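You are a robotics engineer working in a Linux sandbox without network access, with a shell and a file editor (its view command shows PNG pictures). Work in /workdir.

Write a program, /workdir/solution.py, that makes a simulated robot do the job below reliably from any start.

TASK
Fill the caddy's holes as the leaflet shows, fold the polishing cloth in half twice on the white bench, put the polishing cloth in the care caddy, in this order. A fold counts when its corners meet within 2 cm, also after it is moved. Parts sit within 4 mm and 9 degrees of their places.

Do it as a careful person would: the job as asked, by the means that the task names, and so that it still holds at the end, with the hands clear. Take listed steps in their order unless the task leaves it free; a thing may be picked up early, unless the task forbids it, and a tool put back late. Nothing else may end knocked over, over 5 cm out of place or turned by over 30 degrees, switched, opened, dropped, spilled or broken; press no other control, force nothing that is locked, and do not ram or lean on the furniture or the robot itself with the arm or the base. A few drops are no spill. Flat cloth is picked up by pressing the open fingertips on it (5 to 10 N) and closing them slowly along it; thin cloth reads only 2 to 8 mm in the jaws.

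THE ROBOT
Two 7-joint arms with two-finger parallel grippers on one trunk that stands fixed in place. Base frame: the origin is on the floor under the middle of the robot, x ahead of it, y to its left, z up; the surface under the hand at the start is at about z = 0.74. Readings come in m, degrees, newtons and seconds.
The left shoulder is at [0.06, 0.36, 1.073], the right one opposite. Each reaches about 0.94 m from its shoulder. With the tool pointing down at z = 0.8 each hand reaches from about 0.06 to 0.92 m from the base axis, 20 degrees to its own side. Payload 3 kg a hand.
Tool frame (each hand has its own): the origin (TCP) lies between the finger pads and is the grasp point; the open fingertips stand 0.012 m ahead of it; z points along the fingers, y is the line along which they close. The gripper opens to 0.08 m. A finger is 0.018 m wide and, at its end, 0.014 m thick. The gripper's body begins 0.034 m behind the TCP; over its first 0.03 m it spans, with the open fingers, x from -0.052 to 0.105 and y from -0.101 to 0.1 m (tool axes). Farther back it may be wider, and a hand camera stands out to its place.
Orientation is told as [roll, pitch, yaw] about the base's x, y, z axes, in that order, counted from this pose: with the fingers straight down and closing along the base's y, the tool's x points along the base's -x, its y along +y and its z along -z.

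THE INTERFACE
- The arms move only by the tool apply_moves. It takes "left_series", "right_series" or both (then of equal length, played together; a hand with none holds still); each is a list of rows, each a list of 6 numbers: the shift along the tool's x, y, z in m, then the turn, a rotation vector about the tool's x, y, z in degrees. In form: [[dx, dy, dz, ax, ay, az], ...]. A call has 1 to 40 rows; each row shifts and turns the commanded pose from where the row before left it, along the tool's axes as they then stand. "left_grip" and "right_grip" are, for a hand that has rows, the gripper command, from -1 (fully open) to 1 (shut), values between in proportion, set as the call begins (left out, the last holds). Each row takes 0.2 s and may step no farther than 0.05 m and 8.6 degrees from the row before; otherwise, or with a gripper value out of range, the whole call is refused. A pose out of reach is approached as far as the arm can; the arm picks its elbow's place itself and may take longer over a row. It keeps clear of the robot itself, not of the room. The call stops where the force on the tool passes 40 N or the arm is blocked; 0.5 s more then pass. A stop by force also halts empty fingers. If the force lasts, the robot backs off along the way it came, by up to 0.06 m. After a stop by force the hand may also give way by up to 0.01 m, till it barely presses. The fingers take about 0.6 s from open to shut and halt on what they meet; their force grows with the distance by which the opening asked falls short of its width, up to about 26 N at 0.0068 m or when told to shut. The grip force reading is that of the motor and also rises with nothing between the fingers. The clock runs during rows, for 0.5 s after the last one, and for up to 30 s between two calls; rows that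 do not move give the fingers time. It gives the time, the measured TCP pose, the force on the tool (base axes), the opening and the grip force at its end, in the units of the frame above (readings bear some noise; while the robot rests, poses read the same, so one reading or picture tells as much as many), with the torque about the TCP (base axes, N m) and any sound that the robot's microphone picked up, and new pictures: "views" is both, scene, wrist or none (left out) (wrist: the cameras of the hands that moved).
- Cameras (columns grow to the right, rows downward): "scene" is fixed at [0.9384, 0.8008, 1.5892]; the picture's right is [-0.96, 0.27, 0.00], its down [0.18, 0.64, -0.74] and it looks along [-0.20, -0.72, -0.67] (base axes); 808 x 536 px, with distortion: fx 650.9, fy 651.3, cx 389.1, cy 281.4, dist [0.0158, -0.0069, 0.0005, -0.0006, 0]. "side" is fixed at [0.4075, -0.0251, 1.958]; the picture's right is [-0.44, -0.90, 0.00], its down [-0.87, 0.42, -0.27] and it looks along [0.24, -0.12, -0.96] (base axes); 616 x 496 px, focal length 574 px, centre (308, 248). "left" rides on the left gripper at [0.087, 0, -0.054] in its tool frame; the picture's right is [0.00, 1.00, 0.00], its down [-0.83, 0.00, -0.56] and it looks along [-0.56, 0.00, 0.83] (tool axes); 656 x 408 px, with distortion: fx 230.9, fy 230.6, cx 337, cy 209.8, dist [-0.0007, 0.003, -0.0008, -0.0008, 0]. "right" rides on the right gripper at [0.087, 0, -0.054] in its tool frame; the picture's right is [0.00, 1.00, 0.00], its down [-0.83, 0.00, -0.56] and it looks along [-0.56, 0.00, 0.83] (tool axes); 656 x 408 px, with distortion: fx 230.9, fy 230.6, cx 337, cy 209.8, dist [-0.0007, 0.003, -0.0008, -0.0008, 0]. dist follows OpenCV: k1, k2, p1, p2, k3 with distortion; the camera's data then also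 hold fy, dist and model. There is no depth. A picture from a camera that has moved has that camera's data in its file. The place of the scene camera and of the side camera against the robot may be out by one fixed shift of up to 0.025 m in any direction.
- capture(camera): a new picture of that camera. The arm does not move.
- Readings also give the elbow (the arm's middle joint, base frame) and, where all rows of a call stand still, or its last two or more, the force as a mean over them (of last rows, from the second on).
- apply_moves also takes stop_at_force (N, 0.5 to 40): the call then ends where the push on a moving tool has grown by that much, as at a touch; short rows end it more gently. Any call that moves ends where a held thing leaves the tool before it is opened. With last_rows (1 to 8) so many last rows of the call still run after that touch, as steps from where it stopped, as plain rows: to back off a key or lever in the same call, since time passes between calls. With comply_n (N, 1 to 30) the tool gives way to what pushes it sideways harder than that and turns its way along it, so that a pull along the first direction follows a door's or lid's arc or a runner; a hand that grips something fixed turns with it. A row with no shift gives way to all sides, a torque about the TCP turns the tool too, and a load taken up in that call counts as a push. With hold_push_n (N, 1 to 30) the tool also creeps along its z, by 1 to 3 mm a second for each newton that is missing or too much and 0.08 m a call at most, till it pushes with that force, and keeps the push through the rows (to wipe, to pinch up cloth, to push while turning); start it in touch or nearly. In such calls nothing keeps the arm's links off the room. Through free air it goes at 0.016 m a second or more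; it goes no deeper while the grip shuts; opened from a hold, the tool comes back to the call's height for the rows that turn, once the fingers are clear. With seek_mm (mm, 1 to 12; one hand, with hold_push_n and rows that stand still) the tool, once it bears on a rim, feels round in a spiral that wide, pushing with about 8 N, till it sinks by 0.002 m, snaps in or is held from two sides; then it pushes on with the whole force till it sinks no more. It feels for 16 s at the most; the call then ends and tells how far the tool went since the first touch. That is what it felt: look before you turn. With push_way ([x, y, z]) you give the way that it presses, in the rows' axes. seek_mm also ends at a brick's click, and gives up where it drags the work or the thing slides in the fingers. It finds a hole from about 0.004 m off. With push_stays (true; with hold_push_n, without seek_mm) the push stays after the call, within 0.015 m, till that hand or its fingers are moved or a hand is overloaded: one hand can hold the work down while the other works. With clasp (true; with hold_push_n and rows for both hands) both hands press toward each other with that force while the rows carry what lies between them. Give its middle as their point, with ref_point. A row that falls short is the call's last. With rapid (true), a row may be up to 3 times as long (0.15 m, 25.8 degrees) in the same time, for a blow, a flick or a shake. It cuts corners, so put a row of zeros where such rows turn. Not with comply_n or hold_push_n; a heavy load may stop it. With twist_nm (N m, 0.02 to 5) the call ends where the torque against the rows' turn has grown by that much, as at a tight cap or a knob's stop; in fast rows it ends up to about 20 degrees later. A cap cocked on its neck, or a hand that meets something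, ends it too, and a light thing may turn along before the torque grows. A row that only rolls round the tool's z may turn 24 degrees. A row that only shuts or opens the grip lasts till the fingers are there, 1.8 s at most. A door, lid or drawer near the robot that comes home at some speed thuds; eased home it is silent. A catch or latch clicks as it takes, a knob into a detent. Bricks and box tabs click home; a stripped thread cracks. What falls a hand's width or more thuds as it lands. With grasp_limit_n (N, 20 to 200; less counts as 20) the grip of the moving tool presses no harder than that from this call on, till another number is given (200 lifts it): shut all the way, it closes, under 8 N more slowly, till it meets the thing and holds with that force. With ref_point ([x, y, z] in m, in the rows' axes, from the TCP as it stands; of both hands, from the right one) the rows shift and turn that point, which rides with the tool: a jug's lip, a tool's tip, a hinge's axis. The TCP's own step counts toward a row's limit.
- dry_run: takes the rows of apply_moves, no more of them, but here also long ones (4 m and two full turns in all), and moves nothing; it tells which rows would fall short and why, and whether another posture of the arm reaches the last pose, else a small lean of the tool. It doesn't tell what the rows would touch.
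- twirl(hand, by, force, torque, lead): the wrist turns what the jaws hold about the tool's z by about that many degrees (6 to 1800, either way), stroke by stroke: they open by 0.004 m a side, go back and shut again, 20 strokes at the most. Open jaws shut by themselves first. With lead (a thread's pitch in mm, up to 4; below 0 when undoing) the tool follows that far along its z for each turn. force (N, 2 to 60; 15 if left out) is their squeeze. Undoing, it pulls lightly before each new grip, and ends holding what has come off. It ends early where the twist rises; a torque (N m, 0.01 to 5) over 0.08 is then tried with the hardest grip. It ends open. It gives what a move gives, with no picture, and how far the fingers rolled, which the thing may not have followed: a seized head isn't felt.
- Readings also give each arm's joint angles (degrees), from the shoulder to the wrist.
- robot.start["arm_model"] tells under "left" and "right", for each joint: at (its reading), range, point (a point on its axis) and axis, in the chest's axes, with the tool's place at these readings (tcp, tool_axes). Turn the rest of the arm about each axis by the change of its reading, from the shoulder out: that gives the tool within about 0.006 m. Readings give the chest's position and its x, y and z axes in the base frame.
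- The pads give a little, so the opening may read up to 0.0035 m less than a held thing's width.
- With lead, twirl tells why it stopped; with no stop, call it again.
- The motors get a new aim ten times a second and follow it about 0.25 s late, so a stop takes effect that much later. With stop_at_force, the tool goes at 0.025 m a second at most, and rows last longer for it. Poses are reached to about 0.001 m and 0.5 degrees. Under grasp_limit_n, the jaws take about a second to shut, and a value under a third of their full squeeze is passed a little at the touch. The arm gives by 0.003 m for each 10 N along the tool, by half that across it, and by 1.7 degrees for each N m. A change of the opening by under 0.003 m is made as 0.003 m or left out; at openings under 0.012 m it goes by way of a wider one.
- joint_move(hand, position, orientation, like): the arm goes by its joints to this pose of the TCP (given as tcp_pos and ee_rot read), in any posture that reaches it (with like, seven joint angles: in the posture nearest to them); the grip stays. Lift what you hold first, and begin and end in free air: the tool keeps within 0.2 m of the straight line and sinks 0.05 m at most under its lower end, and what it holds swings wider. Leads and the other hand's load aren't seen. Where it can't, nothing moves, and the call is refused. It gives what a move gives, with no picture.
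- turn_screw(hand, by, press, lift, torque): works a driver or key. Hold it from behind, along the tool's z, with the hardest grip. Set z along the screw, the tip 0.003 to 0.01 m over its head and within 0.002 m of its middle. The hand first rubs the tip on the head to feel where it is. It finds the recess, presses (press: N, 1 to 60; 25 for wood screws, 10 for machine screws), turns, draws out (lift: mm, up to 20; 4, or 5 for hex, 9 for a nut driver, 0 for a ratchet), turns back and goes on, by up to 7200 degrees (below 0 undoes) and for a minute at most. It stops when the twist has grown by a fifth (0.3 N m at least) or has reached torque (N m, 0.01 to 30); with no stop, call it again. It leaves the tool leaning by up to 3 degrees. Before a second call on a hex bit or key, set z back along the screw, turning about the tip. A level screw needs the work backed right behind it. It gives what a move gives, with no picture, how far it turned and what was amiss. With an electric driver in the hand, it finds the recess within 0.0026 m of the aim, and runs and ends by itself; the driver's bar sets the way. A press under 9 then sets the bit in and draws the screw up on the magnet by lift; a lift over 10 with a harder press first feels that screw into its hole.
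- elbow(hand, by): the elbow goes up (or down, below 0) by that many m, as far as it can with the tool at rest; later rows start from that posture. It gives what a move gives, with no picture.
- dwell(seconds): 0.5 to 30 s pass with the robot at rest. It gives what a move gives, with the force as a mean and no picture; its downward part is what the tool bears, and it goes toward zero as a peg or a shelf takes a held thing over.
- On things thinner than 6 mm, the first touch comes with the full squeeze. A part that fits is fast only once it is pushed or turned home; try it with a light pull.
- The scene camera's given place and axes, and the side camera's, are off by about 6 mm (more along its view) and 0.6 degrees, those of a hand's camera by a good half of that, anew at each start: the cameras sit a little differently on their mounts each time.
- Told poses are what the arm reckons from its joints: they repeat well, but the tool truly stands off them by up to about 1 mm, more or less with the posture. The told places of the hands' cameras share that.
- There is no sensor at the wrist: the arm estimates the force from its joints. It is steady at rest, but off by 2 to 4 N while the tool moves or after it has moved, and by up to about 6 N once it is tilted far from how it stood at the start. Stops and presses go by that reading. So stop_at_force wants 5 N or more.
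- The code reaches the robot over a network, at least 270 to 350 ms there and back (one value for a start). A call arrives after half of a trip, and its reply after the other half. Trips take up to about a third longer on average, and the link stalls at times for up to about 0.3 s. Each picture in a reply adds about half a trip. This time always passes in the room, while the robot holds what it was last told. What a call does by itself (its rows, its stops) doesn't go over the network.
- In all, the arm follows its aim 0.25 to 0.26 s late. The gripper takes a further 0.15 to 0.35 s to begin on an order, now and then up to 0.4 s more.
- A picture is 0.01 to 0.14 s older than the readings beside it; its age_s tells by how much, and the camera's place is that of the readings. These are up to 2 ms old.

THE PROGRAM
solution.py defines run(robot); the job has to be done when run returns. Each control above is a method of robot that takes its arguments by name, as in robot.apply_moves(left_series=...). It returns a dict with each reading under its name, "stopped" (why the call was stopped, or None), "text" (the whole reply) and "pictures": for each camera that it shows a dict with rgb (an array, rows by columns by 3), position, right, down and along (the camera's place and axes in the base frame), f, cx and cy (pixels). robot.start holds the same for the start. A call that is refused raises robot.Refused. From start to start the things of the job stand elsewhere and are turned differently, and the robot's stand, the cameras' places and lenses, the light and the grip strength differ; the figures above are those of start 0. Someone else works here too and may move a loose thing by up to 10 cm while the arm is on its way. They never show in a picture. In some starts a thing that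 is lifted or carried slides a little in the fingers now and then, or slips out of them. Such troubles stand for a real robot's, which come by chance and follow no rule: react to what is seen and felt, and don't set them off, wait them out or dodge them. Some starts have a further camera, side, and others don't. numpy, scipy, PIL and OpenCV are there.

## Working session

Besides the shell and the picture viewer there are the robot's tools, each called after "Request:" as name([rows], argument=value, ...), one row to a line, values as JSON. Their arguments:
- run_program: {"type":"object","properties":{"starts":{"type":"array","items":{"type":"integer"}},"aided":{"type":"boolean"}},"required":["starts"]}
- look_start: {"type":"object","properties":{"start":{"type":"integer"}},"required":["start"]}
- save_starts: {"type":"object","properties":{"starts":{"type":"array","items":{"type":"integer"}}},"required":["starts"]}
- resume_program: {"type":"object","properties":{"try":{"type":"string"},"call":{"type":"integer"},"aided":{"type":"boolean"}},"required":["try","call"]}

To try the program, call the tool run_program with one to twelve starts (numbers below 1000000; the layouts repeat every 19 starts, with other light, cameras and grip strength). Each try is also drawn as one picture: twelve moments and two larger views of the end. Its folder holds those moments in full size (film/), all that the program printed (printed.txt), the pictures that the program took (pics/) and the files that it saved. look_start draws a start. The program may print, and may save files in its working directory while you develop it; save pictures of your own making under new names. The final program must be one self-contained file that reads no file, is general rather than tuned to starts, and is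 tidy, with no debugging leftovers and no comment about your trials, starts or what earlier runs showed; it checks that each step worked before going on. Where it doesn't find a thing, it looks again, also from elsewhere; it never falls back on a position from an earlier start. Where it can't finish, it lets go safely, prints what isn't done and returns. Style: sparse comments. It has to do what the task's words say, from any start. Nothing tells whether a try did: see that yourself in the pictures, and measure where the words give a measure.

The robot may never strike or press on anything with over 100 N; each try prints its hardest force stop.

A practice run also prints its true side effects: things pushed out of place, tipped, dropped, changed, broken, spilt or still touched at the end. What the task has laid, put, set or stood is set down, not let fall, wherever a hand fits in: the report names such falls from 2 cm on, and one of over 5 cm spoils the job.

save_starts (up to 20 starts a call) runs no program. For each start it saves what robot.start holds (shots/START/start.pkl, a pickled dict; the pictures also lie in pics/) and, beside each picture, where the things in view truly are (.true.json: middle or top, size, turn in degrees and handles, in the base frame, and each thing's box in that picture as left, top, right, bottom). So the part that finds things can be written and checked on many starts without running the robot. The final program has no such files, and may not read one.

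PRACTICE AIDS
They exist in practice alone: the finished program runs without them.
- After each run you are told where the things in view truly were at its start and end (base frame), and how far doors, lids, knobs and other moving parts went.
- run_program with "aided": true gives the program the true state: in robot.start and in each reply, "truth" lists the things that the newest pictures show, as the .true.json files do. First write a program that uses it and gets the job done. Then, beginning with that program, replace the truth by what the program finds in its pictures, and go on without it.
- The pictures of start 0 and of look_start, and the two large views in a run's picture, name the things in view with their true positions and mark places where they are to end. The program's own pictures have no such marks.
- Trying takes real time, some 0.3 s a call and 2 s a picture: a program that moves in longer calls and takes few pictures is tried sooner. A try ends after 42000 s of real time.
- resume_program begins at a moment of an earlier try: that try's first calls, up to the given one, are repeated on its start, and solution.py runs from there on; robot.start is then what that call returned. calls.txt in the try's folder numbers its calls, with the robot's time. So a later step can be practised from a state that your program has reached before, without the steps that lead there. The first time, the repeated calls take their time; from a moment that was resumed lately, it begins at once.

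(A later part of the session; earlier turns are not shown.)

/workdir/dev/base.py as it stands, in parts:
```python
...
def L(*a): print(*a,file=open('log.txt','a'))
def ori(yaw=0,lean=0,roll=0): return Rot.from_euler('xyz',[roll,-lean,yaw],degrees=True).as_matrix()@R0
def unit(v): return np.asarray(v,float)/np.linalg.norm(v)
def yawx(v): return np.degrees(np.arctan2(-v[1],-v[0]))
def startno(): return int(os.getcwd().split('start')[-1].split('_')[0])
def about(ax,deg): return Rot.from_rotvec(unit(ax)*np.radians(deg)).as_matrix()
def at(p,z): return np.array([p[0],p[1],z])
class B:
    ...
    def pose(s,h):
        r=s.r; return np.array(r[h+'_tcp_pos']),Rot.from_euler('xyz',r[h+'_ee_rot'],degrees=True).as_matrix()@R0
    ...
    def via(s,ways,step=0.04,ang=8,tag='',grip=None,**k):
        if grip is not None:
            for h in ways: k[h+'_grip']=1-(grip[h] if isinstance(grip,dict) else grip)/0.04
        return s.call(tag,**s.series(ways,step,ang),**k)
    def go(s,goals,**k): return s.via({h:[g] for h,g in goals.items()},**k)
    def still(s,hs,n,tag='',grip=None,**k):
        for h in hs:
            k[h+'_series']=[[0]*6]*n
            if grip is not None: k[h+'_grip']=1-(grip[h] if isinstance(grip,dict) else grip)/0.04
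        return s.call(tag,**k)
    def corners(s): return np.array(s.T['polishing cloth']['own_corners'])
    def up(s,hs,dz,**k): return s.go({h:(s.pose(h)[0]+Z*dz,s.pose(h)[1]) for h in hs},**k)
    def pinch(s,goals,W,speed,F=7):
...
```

View /workdir/start0/pics/000_scene.png

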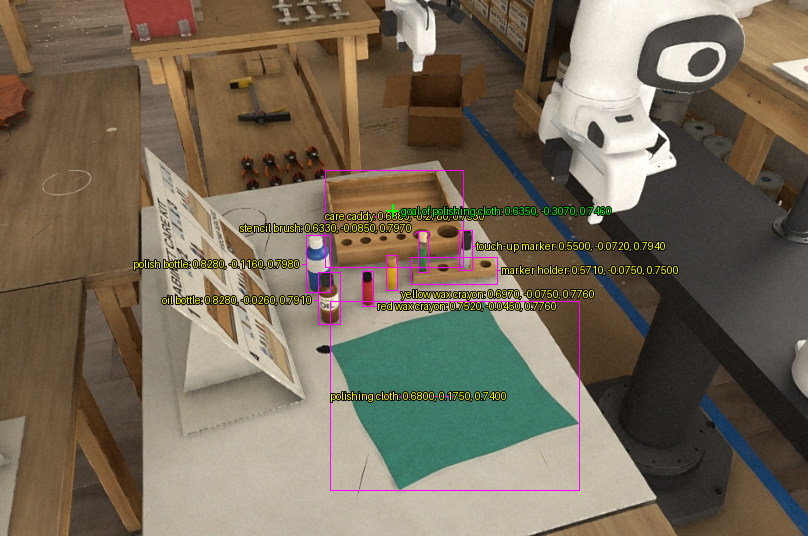

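```bash
cd /workdir && cat > dev/e6.py <<'EOF'
def row(p0,Ra,p,R): return list(Ra.T@(p-p0))+list(np.degrees(Rot.from_matrix(Ra.T@R).as_rotvec()))
def run(robot):
    b=B(robot); C=b.corners()
    x0=b.T['white benchT']['top'][0]-0.33
    c=np.array([x0+0.11,C[:,1].min()+0.06,0.7535])
    L(c, robot.start['arm_model'])
    for phi in (135,110,90,65,45,20,0):
        s=np.array([np.cos(np.radians(phi)),np.sin(np.radians(phi)),0]); out={'left':s,'right':-s}
        for lean in (0,10,20,30):
            k={}
            for h in H:
                p0,Ra=b.pose(h); rows=[]
                y=phi-180 if h=='left' else phi
                way=[(p0+(at(c+out[h]*0.16,0.95)-p0)*u,ori(y*u,-lean*u*0+0)) for u in (0.5,1)]
                Rl=about(np.cross(Z,out[h]),lean)@ori(y)
                way+=[(c+out[h]*dd/2,Rl) for dd in (0.26,0.18,0.16,0.14,0.13,0.12,0.11,0.10,0.09)]
                for p,R in way:
                    rows.append(row(p0,Ra,p,R)); p0,Ra=p,R
                k[h+'_series']=rows
            try: r=robot.dry_run(**k); L(phi,lean,r['text'][:420].replace('\n',' | '))
            except robot.Refused as e: L(phi,lean,'REF',e)
EOF
cat dev/base.py dev/e6.py > solution.py
```

```text
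(no output)
```

Request:
run_program(starts=[1,16], aided=true)

```text
start 1: the program ran to its end; ended at 10 s after 28 calls; force stops 0; side effects: none; picture: runs/008_start1/film.png
truly, at the start (base frame, m): care caddy middle [0.578, -0.296, 0.758], turned -93.0 degrees; polish bottle middle [0.764, -0.227, 0.798], turned 81.0 degrees; oil bottle middle [0.773, -0.066, 0.791], turned -161.0 degrees; yellow wax crayon middle [0.415, -0.097, 0.776], turned 7.0 degrees; touch-up marker middle [0.584, -0.1, 0.794], turned -78.0 degrees; red wax crayon middle [0.666, -0.023, 0.776], turned 59.0 degrees; stencil brush middle [0.666, -0.082, 0.797], turned -78.0 degrees; polishing cloth middle [0.609, 0.206, 0.74], its own corners [[0.468, 0.377, 0.741], [0.439, 0.076, 0.741], [0.741, 0.042, 0.741], [0.769, 0.342, 0.741]], 100% lying open; white bench top [0.71, -0.015, 0.74], turned -90.0 degrees; care caddy top [0.548, -0.294, 0.746], turned -93.0 degrees; marker holder middle [0.604, -0.096, 0.75], turned -78.0 degrees; care kit leaflet middle [0.934, -0.02, 0.873], turned -94.0 degrees
truly, at the end (base frame, m): care caddy middle [0.578, -0.296, 0.758], turned -93.0 degrees; polish bottle middle [0.764, -0.227, 0.798], turned 81.0 degrees; oil bottle middle [0.773, -0.066, 0.791], turned -161.0 degrees; yellow wax crayon middle [0.415, -0.097, 0.776], turned 7.0 degrees; touch-up marker middle [0.584, -0.1, 0.794], turned -78.0 degrees; red wax crayon middle [0.666, -0.023, 0.776], turned 59.0 degrees; stencil brush middle [0.666, -0.082, 0.797], turned -78.0 degrees; polishing cloth middle [0.609, 0.206, 0.74], its own corners [[0.468, 0.377, 0.741], [0.439, 0.076, 0.741], [0.741, 0.042, 0.741], [0.769, 0.342, 0.741]], 100% lying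 open; white bench top [0.71, -0.015, 0.74], turned -90.0 degrees; care caddy top [0.548, -0.294, 0.746], turned -93.0 degrees; marker holder middle [0.604, -0.096, 0.75], turned -78.0 degrees; care kit leaflet middle [0.934, -0.02, 0.873], turned -94.0 degrees

start 16: the program ran to its end; ended at 9 s after 28 calls; force stops 0; side effects: none; picture: runs/008_start16/film.png
truly, at the start (base frame, m): care caddy middle [0.69, -0.203, 0.758], turned 99.0 degrees; polish bottle middle [0.804, 0.055, 0.798], turned 53.0 degrees; oil bottle middle [0.88, 0.03, 0.791], turned -42.0 degrees; yellow wax crayon middle [0.777, -0.018, 0.776], turned 133.0 degrees; touch-up marker middle [0.6, 0.017, 0.794], turned -75.0 degrees; red wax crayon middle [0.738, 0.076, 0.776], turned 124.0 degrees; stencil brush middle [0.682, 0.038, 0.797], turned -75.0 degrees; polishing cloth middle [0.726, 0.249, 0.74], its own corners [[0.56, 0.396, 0.741], [0.579, 0.094, 0.741], [0.882, 0.107, 0.741], [0.864, 0.409, 0.741]], 100% lying open; white bench top [0.86, 0.085, 0.74], turned -90.0 degrees; care caddy top [0.719, -0.199, 0.746], turned 99.0 degrees; marker holder middle [0.621, 0.022, 0.75], turned -75.0 degrees
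truly, at the end (base frame, m): care caddy middle [0.69, -0.203, 0.758], turned 99.0 degrees; polish bottle middle [0.804, 0.055, 0.798], turned 53.0 degrees; oil bottle middle [0.88, 0.03, 0.791], turned -42.0 degrees; yellow wax crayon middle [0.777, -0.018, 0.776], turned 133.0 degrees; touch-up marker middle [0.6, 0.017, 0.794], turned -75.0 degrees; red wax crayon middle [0.738, 0.076, 0.776], turned 124.0 degrees; stencil brush middle [0.682, 0.038, 0.797], turned -75.0 degrees; polishing cloth middle [0.726, 0.249, 0.74], its own corners [[0.56, 0.396, 0.741], [0.579, 0.094, 0.741], [0.882, 0.107, 0.741], [0.864, 0.409, 0.741]], 100% lying open; white bench top [0.86, 0.085, 0.74], turned -90.0 degrees; care caddy top [0.719, -0.199, 0.746], turned 99.0 degrees; marker holder middle [0.621, 0.022, 0.75], turned -75.0 degrees
```

```bash
cd /workdir && cut -c1-2500 runs/008_start1/log.txt | head -1; tail -n +2 runs/008_start1/log.txt | cut -c1-330; echo; tail -n +2 runs/008_start16/log.txt | cut -c1-220
```

```text
[0.49   0.102  0.7535] {'left': {'at': [10.1, 13.2, 5.36, 105.24, -1.4, 61.63, 16.0], 'range': [[-164.0, 164.0], [-99.0, 99.0], [-164.0, 164.0], [6.0, 174.0], [-164.0, 164.0], [-33.0, 179.0], [-209.0, 119.0]], 'point': [[0.06, 0.36, 0.0], [0.06, 0.36, 0.0], [0.131, 0.3473, 0.3077], [0.2084, 0.3257, 0.2889], [0.5714, 0.2238, 0.179], [0.5714, 0.2238, 0.179], [0.656, 0.1996, 0.072]], 'axis': [[0.0, 0.0, -1.0], [0.1754, 0.9845, 0.0], [-0.2248, 0.04, -0.9736], [0.2642, 0.9642, -0.0214], [-0.8458, 0.2423, 0.4753], [0.2754, 0.9613, 0.0001], [0.0, -0.0001, 1.0]], 'slides': [False, False, False, False, False, False, False], 'tcp': [0.656, 0.1996, -0.028], 'tool_axes': [[-1.0, -0.0002, 0.0], [-0.0002, 1.0, 0.0001], [0.0, 0.0001, -1.0]]}, 'right': {'at': [5.24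, -7.57, 5.53, 136.6, 0.99, 50.95, 10.16], 'range': [[-164.0, 164.0], [-99.0, 99.0], [-164.0, 164.0], [6.0, 174.0], [-164.0, 164.0], [-33.0, 179.0], [-209.0, 119.0]], 'point': [[0.06, -0.36, 0.0], [0.06, -0.36, 0.0], [0.0186, -0.3638, 0.3132], [0.0989, -0.3485, 0.3241], [0.4433, -0.2855, 0.1461], [0.4433, -0.2855, 0.1461], [0.53, -0.27, 0.0391]], 'axis': [[0.0, 0.0, 1.0], [-0.0913, 0.9958, 0.0], [-0.1311, -0.012, 0.9913], [-0.186, 0.9825, -0.0127], [0.7644, 0.1366, -0.6301], [-0.1752, 0.9845, 0.0008], [-0.0003, 0.0008, -1.0]], 'slides': [False, False, False, False, False, False, False], 'tcp': [0.5299, -0.27, -0.0609], 'tool_axes': [[-1.0, 0.0011, 0.0003], [0.0011, 1.0, 0.0008], [-0.0003, 0.0008, -1.0]]}}
135 0 left hand would fall short: row 11 (row 11: the arm would meet the other arm; short by 0.004 m and 0.0 degrees; another posture of the arm reaches the last pose)
135 10 every row is in reach
135 20 every row is in reach
135 30 every row is in reach
110 0 every row is in reach
110 10 every row is in reach
110 20 every row is in reach
110 30 every row is in reach
90 0 every row is in reach
90 10 every row is in reach
90 20 every row is in reach
90 30 every row is in reach
65 0 every row is in reach
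65 10 every row is in reach
65 20 every row is in reach
65 30 every row is in reach
45 0 every row is in reach
45 10 every row is in reach
45 20 every row is in reach
45 30 every row is in reach
20 0 every row is in reach
20 10 every row is in reach
20 20 every row is in reach
20 30 every row is in reach
0 0 right hand would fall short: row 4 (row 4: the arm would meet the other arm; short by 0.011 m and 0.0 degrees; another posture of the arm reaches the last pose)
0 10 every row is in reach
0 20 every row is in reach
0 30 every row is in reach

135 0 left hand would fall short: row 6 (row 6: the arm would meet the other arm; short by 0.004 m and 0.0 degrees; another posture of the arm reaches the last pose)
135 10 right hand would fall short: row 3 (row 3: the arm is stretched; short by 0.013 m and 1.0 degrees; another posture of the arm reaches the last pose)
135 20 right hand would fall short: row 3, 4 (row 3: the arm is stretched; short by 0.075 m and 8.0 degrees; another posture of the arm reaches the last pose)
135 30 right hand would fall short: row 3, 4, 5, 6, 7, 8, 9, 10 (row 3: the arm is stretched; short by 0.112 m and 17.0 degrees; no clear posture reaches the last pose from here; it does with the tool turned by [18.0, -1
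110 0 every row is in reach
110 10 every row is in reach
110 20 every row is in reach
110 30 every row is in reach
90 0 every row is in reach
90 10 every row is in reach
90 20 every row is in reach
90 30 every row is in reach
65 0 every row is in reach
65 10 every row is in reach
65 20 every row is in reach
65 30 every row is in reach
45 0 every row is in reach
45 10 every row is in reach
45 20 every row is in reach
45 30 every row is in reach
20 0 every row is in reach
20 10 every row is in reach
20 20 every row is in reach
20 30 left hand would fall short: row 3 (row 3: the arm is stretched; short by 0.036 m and 5.0 degrees; another posture of the arm reaches the last pose)
0 0 left hand would fall short: row 4, 5 (row 4: the arm would meet the other arm; short by 0.01 m and 0.0 degrees; another posture of the arm reaches the last pose) | right hand would fall short: row 4 (row 4: the arm w
0 10 left hand would fall short: row 6 (row 6: the arm would meet the other arm; short by 0.01 m and 0.0 degrees; another posture of the arm reaches the last pose) | right hand would fall short: row 5, 6 (row 5: the arm 
0 20 left hand would fall short: row 3 (row 3: the arm is stretched; short by 0.033 m and 3.0 degrees; another posture of the arm reaches the last pose)
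0 30 left hand would fall short: row 3, 4 (row 3: the arm is stretched; short by 0.098 m and 15.0 degrees; another posture of the arm reaches the last pose) | right hand would fall short: row 3 (row 3: the arm would meet
```

```bash
cd /workdir && cat runs/007_start58/log.txt | cut -c1-200; ls runs/007_start58/pics; cat runs/007_start58/calls.txt | cut -c1-150
```

```text
{'W': (0.04, 0.04), 'on': (0.007, 0), 'h': 0.004, 'roll': 0, 'Z': 1, 'sp': 'limit'}
 l [0.4928, 0.3546, 0.8999] [-0.1, -0.1, -95.6] F [1.1, -1.0, 0.9] w 0.04 3.4  9
 r [0.4605, 0.0938, 0.9] [0.0, 0.0, 84.5] F [-0.7, 0.4, 0.4] w 0.04 3.4  9
 l [0.4937, 0.3539, 0.7998] [-0.1, -0.1, -95.6] F [-0.3, 0.0, 1.3] w 0.04 4.9  4
 r [0.4611, 0.0933, 0.8012] [-0.1, -0.1, 84.4] F [-0.2, 0.4, 1.7] w 0.04 4.9  4
 l [0.4929, 0.3541, 0.7551] [0.2, 0.3, -95.5] F [-1.7, 0.5, 2.8] w 0.04 6.4  6
 r [0.461, 0.0939, 0.7535] [-0.1, -0.1, 84.4] F [0.4, 1.5, 5.2] w 0.0401 6.4  6
push l [0.4925, 0.3535, 0.7536] [0.1, 0.3, -95.5] F [-0.1, 2.1, 4.8] w 0.04 7.9  16
push r [0.4613, 0.0941, 0.7534] [-0.2, -0.1, 84.4] F [-0.4, 0.2, 7.1] w 0.0398 7.9  16
shut l [0.4929, 0.3532, 0.7538] [0.3, 0.4, -95.1] F [0.2, -0.4, 7.4] w 0.0058 11.0  40
shut r [0.4614, 0.0943, 0.7535] [-0.1, 0.1, 84.6] F [1.5, 2.7, 7.2] w 0.002 11.0  40
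# shut [[-272, 10, 0, 0, 5.8], [-265, -20, 0, 0, 2.0]]
 l [0.4222, 0.3632, 1.0313] [-0.2, -0.1, -95.6] F [-0.3, -1.4, -0.6] w 0.0016 15.3  68
 r [0.3984, 0.1009, 1.0307] [0.1, 0.1, 84.6] F [-0.8, 4.2, -1.7] w 0.002 15.3  68
# [[422, 382, 1021], [397, 85, 1018], [385, 84, 744], [461, 371, 753]]
 l [0.4918, 0.3533, 0.8081] [-0.1, -0.1, -95.6] F [-0.9, 0.5, 1.8] w 0.0016 19.6  61
 r [0.4675, 0.0937, 0.8076] [0.0, 0.1, 84.5] F [0.0, 1.3, 1.5] w 0.002 19.6  61
# [[492, 373, 798], [466, 77, 795], [396, 79, 741], [437, 377, 741]]
 l [0.4773, 0.3527, 0.756] [0.1, -0.1, -95.6] F [0.3, -2.2, 2.4] w 0.0016 21.6  28
 r [0.4317, 0.0953, 0.7566] [0.0, 0.1, 84.6] F [0.1, 1.8, 1.2] w 0.002 21.6  28
# land [[51, 4, 5, 0, 1.6], [34, -5, 3, 0, 2.0]]
 l [0.4774, 0.3526, 0.7565] [0.0, -0.1, -95.6] F [0.2, -1.3, 2.6] w 0.08 24.4  24
 r [0.4319, 0.0953, 0.7571] [0.0, 0.1, 84.5] F [-0.1, 1.1, 1.1] w 0.08 24.4  24
# open [[37, 5, 4, 0, 80.0], [14, -12, 2, 0, 80.0]]
 l [0.4766, 0.3525, 0.826] [0.0, -0.1, -95.6] F [-0.9, -0.1, 2.0] w 0.08 26.5  8
 r [0.4318, 0.095, 0.8268] [0.0, 0.1, 84.5] F [1.0, 1.1, 0.3] w 0.08 26.5  8
# up [[37, 5, 4, 0, 80.0], [14, -12, 2, 0, 80.0]]
 l [0.4767, 0.3524, 0.8261] [0.0, -0.1, -95.6] F [-0.9, -0.1, 2.3] w 0.08 29.4  9
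 r [0.4319, 0.0952, 0.8268] [0.0, 0.1, 84.5] F [0.8, 1.1, 0.6] w 0.08 29.4  9
# later [[37, 5, 4, 0, 80.0], [14, -12, 2, 0, 80.0]]
000_left.json
000_left.png
000_right.json
000_right.png
000_scene.json
000_scene.png
000_side.json
000_side.png
006_left.json
006_left.png
006_right.json
006_right.png
007_left.json
007_left.png
007_right.json
007_right.png
007_scene.json
007_scene.png
008_left.json
008_left.png
008_right.json
008_right.png
008_scene.json
008_scene.png
009_left.json
009_left.png
009_right.json
009_right.png
010_left.json
010_left.png
010_right.json
010_right.png
011_left.json
011_left.png
011_right.json
011_right.png
013_left.json
013_left.png
013_right.json
013_right.png
1 3.4 s apply_moves
2 4.9 s apply_moves
3 6.4 s apply_moves
4 7.9 s apply_moves
5 11.0 s apply_moves
6 15.3 s apply_moves
7 19.6 s apply_moves
8 21.6 s apply_moves
9 24.4 s apply_moves
10 26.5 s apply_moves
11 29.4 s apply_moves
```

```bash
cd /workdir
cat > dev/cl.py <<'EOF'
def mm(v): return np.round(np.asarray(v)*1000).astype(int).tolist()
def dirv(a): return np.array([np.cos(np.radians(a)),np.sin(np.radians(a)),0])
def ang(v): return np.degrees(np.arctan2(v[1],v[0]))
ZT=0.7535
def hands(hs,c,phi,half,lean=0,roll=0):
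    s=dirv(phi); o={}
    for h in hs:
        out=s if h=='left' else -s
        o[h]=(c+out*half,about(s,roll)@about(np.cross(Z,out),lean)@ori(phi-180 if h=='left' else phi))
    return o
def slew(b,goals,**k):
    ways={}
    for h,(p,R) in goals.items():
        p0,Ra=b.pose(h); ways[h]=[(p0+(p-p0)*u,None) for u in (0.5,1)]
        y0=yawx(Ra[:,0]); y1=yawx(R[:,0])
        if h=='left': y0-=360*(y0>90); y1-=360*(y1>90)
        else: y0+=360*(y0<-90); y1+=360*(y1<-90)
        ways[h]=[(p0+(p-p0)*.5,ori((y0+y1)/2)),(p,R)]
    return b.via(ways,**k)
def path(b,hs,pts,half,lean=0,**k):
    W=[hands(hs,at(c,ZT+z),phi,half,lean,roll) for c,z,phi,roll in pts]
    return b.via({h:[w[h] for w in W] for h in hs},**k)
def grab(b,hs,c,phi,half,W,F,lean=0):
    G=hands(hs,at(c,0.9),phi,half+0.03*(len(hs)>1),lean); slew(b,G,grip=W)
    ok=b.pinch(hands(hs,c,phi,half,lean),{h:W for h in hs},'steps',F)
    L('# held',[b.r[h+'_grip_width']*1000 for h in hs],mm(b.corners())); return ok
def hoist(b,hs,c,phi,half,lean,top,c2,phi2):
    pts=[(c,z,phi,0) for z in [0.015]+list(np.arange(0.04,top,0.035))+[top]]
    n=int(max(2,abs(phi2-phi)/7,np.linalg.norm((c2-c)[:2])/0.025))
    pts+=[(c+(c2-c)*u,top,phi+(phi2-phi)*u,0) for u in np.linspace(0,1,n+1)[1:]]+[(c2,top,phi2,0)]*3
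    path(b,hs,pts,half,lean,views='both',tag='hoist'); L('# hung',[b.r[h+'_grip_width']*1000 for h in hs],mm(b.corners()))
def letgo(b,hs,w=0.08,back=None):
    b.still(hs,3,grip=w)
    b.go({h:(b.pose(h)[0]-b.pose(h)[1][:,2]*0.08,b.pose(h)[1]) for h in hs},step=0.02,views='wrist')
    b.up(hs,0.1,views='both')
def zlay(b,hs,G,phi,half,lean,S,bottom):
    d=dirv(phi-90)
    way=[(0,0.27),(0.02,0.255),(0.045,0.24),(0.07,0.225),(0.095,0.205),(0.12,0.18),(0.14,0.155),(0.155,0.13),(0.16,0.11),(0.15,0.10),(0.13,0.095),(0.105,0.09),(0.08,0.075),(0.06,0.055)]
    path(b,hs,[(G+d*u,z,phi,0) for u,z in way],half,lean,views='both',tag='lay'); C=b.corners(); L('# laid',mm(C))
    e=np.mean([(C[i]-G)@d for i in bottom]); L('# bottom at',mm([(C[i]-G)@d for i in bottom]))
    E=G+d*(e+S-0.019)
    path(b,hs,[(E+d*u,z,phi,0) for u,z in [(0.015,0.04),(0.005,0.02),(0,0.005)]],half,lean,views='wrist',tag='land')
    letgo(b,hs)
def slay(b,hs,G,phi,half,lean,roll):
    d=dirv(phi-90)
    way=[(0,0.135),(0.02,0.118),(0.045,0.098),(0.07,0.075),(0.095,0.05),(0.118,0.026),(0.135,0.012),(0.145,0.008)]
    path(b,hs,[(G+d*u,z,phi,roll*min(1,k/5)) for k,(u,z) in enumerate(way)],half,lean,views='both',tag='lay'); L('# laid',mm(b.corners()))
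    letgo(b,hs,0.03 if roll else 0.05)
def rep(b,tag,d):
    C=b.corners(); s=np.cross(Z,d); L('##',tag,[mm([(c-C[0])@d,(c-C[0])@s,c[2]-.741]) for c in C],{k:v for k,v in b.T['polishing cloth'].items() if k not in('name','own_corners','box','corners','middle')})
EOF
cat > dev/e7.py <<'EOF'
VAR={0:dict(f1='Z',f2='Z',n=2,W=.04,on=0,F=7),1:dict(f1='Z',f2='Z',n=2,W=.05,on=-.01,F=10),2:dict(f1='S',f2='S',n=2,W=.04,F=8,roll=0),
 3:dict(f1='S',f2='S',n=1,W=.05,F=8,roll=30),4:dict(f1='S',f2='Z',n=1,W=.045,on=-.005,F=8,roll=0),5:dict(f1='S',f2='Z',n=2,W=.045,on=-.005,F=8,roll=30)}
def run(robot):
    b=B(robot); C=b.corners(); V=VAR[startno()//19%6]; L(V)
    x0=b.T['white benchT']['top'][0]-0.33; yc=C[:,1].mean()+0.02
    phi=ang(C[0]+C[3]-C[1]-C[2]); d=dirv(phi-90); p1=105; d1=dirv(p1-90); G=np.array([x0+0.08,yc,0])
    if V['f1']=='Z':
        c=(C[0]+C[1])/2+d*0.02
        if not grab(b,H,c,phi,0.131,0.04,7): return
        hoist(b,H,c,phi,0.131,0,0.285,G-d1*0.01,p1); zlay(b,H,G,p1,0.131,0,0.04,(2,3))
    else:
        c=C.mean(0)
        if not grab(b,H,c,phi,0.131,0.04,7): return
        hoist(b,H,c,phi,0.131,0,0.16,G-d1*0.02,p1); slay(b,H,G,p1,0.131,0,V['roll'])
    rep(b,'fold1',d1)
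    C=b.corners(); r=(C[1]+C[2])/2; l=(C[0]+C[3])/2; e=unit(at(l-r,0)); dd=np.cross(e,Z)
    p2=ang(dd); hs=H if V['n']==2 else ['right']; half=0.055*(V['n']==2); lean=8*(V['n']==2)
    if V['n']==1: b.go({'left':(np.array([0.5,0.55,1.0]),ori(-45))})
    G=np.array([x0+0.06,yc,0]); d2=dirv(0)
    if V['f2']=='Z':
        c=r+dd*0.074+e*(V['W']/2+V['on'])
        if not grab(b,hs,c,p2,half,V['W'],V['F'],lean): return
        # the cloth trails to the left of the hands, so it is laid towards the robot's left or near side
        hoist(b,hs,c,p2,half,lean,0.285,G+d2*0.16,90); rep(b,'hung',d2)
        zl2(b,hs,G+d2*0.15,90,half,lean,V['W']+V['on'])
    else:
        c=(r+l)/2+dd*0.074
        if not grab(b,hs,c,p2,half,V['W'],V['F'],lean): return
        hoist(b,hs,c,p2,half,lean,0.16,G-d2*0.02,90); rep(b,'hung',d2); slay(b,hs,G,90,half,lean,V['roll'])
    rep(b,'fold2',d2)
def zl2(b,hs,G,phi,half,lean,S):
    d=-dirv(phi-90)
    way=[(0,0.27),(0.02,0.255),(0.045,0.24),(0.07,0.225),(0.095,0.205),(0.12,0.18),(0.14,0.155),(0.155,0.13),(0.16,0.11),(0.15,0.10),(0.13,0.095),(0.105,0.09),(0.08,0.075),(0.06,0.055)]
    path(b,hs,[(G+d*u,z,phi,0) for u,z in way],half,lean,views='both',tag='lay'); C=b.corners(); L('# laid',mm(C))
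    e=np.mean([(C[i]-G)@d for i in (0,3)]); L('# bottom at',mm([(C[i]-G)@d for i in (0,3)]))
    E=G+d*(e+S-0.019)
    path(b,hs,[(E+d*u,z,phi,0) for u,z in [(0.015,0.04),(0.005,0.02),(0,0.007)]],half,lean,views='wrist',tag='land')
    letgo(b,hs)
EOF
cat dev/base.py dev/cl.py dev/e7.py > solution.py; python3 -c "import solution"
```

```text
(no output)
```

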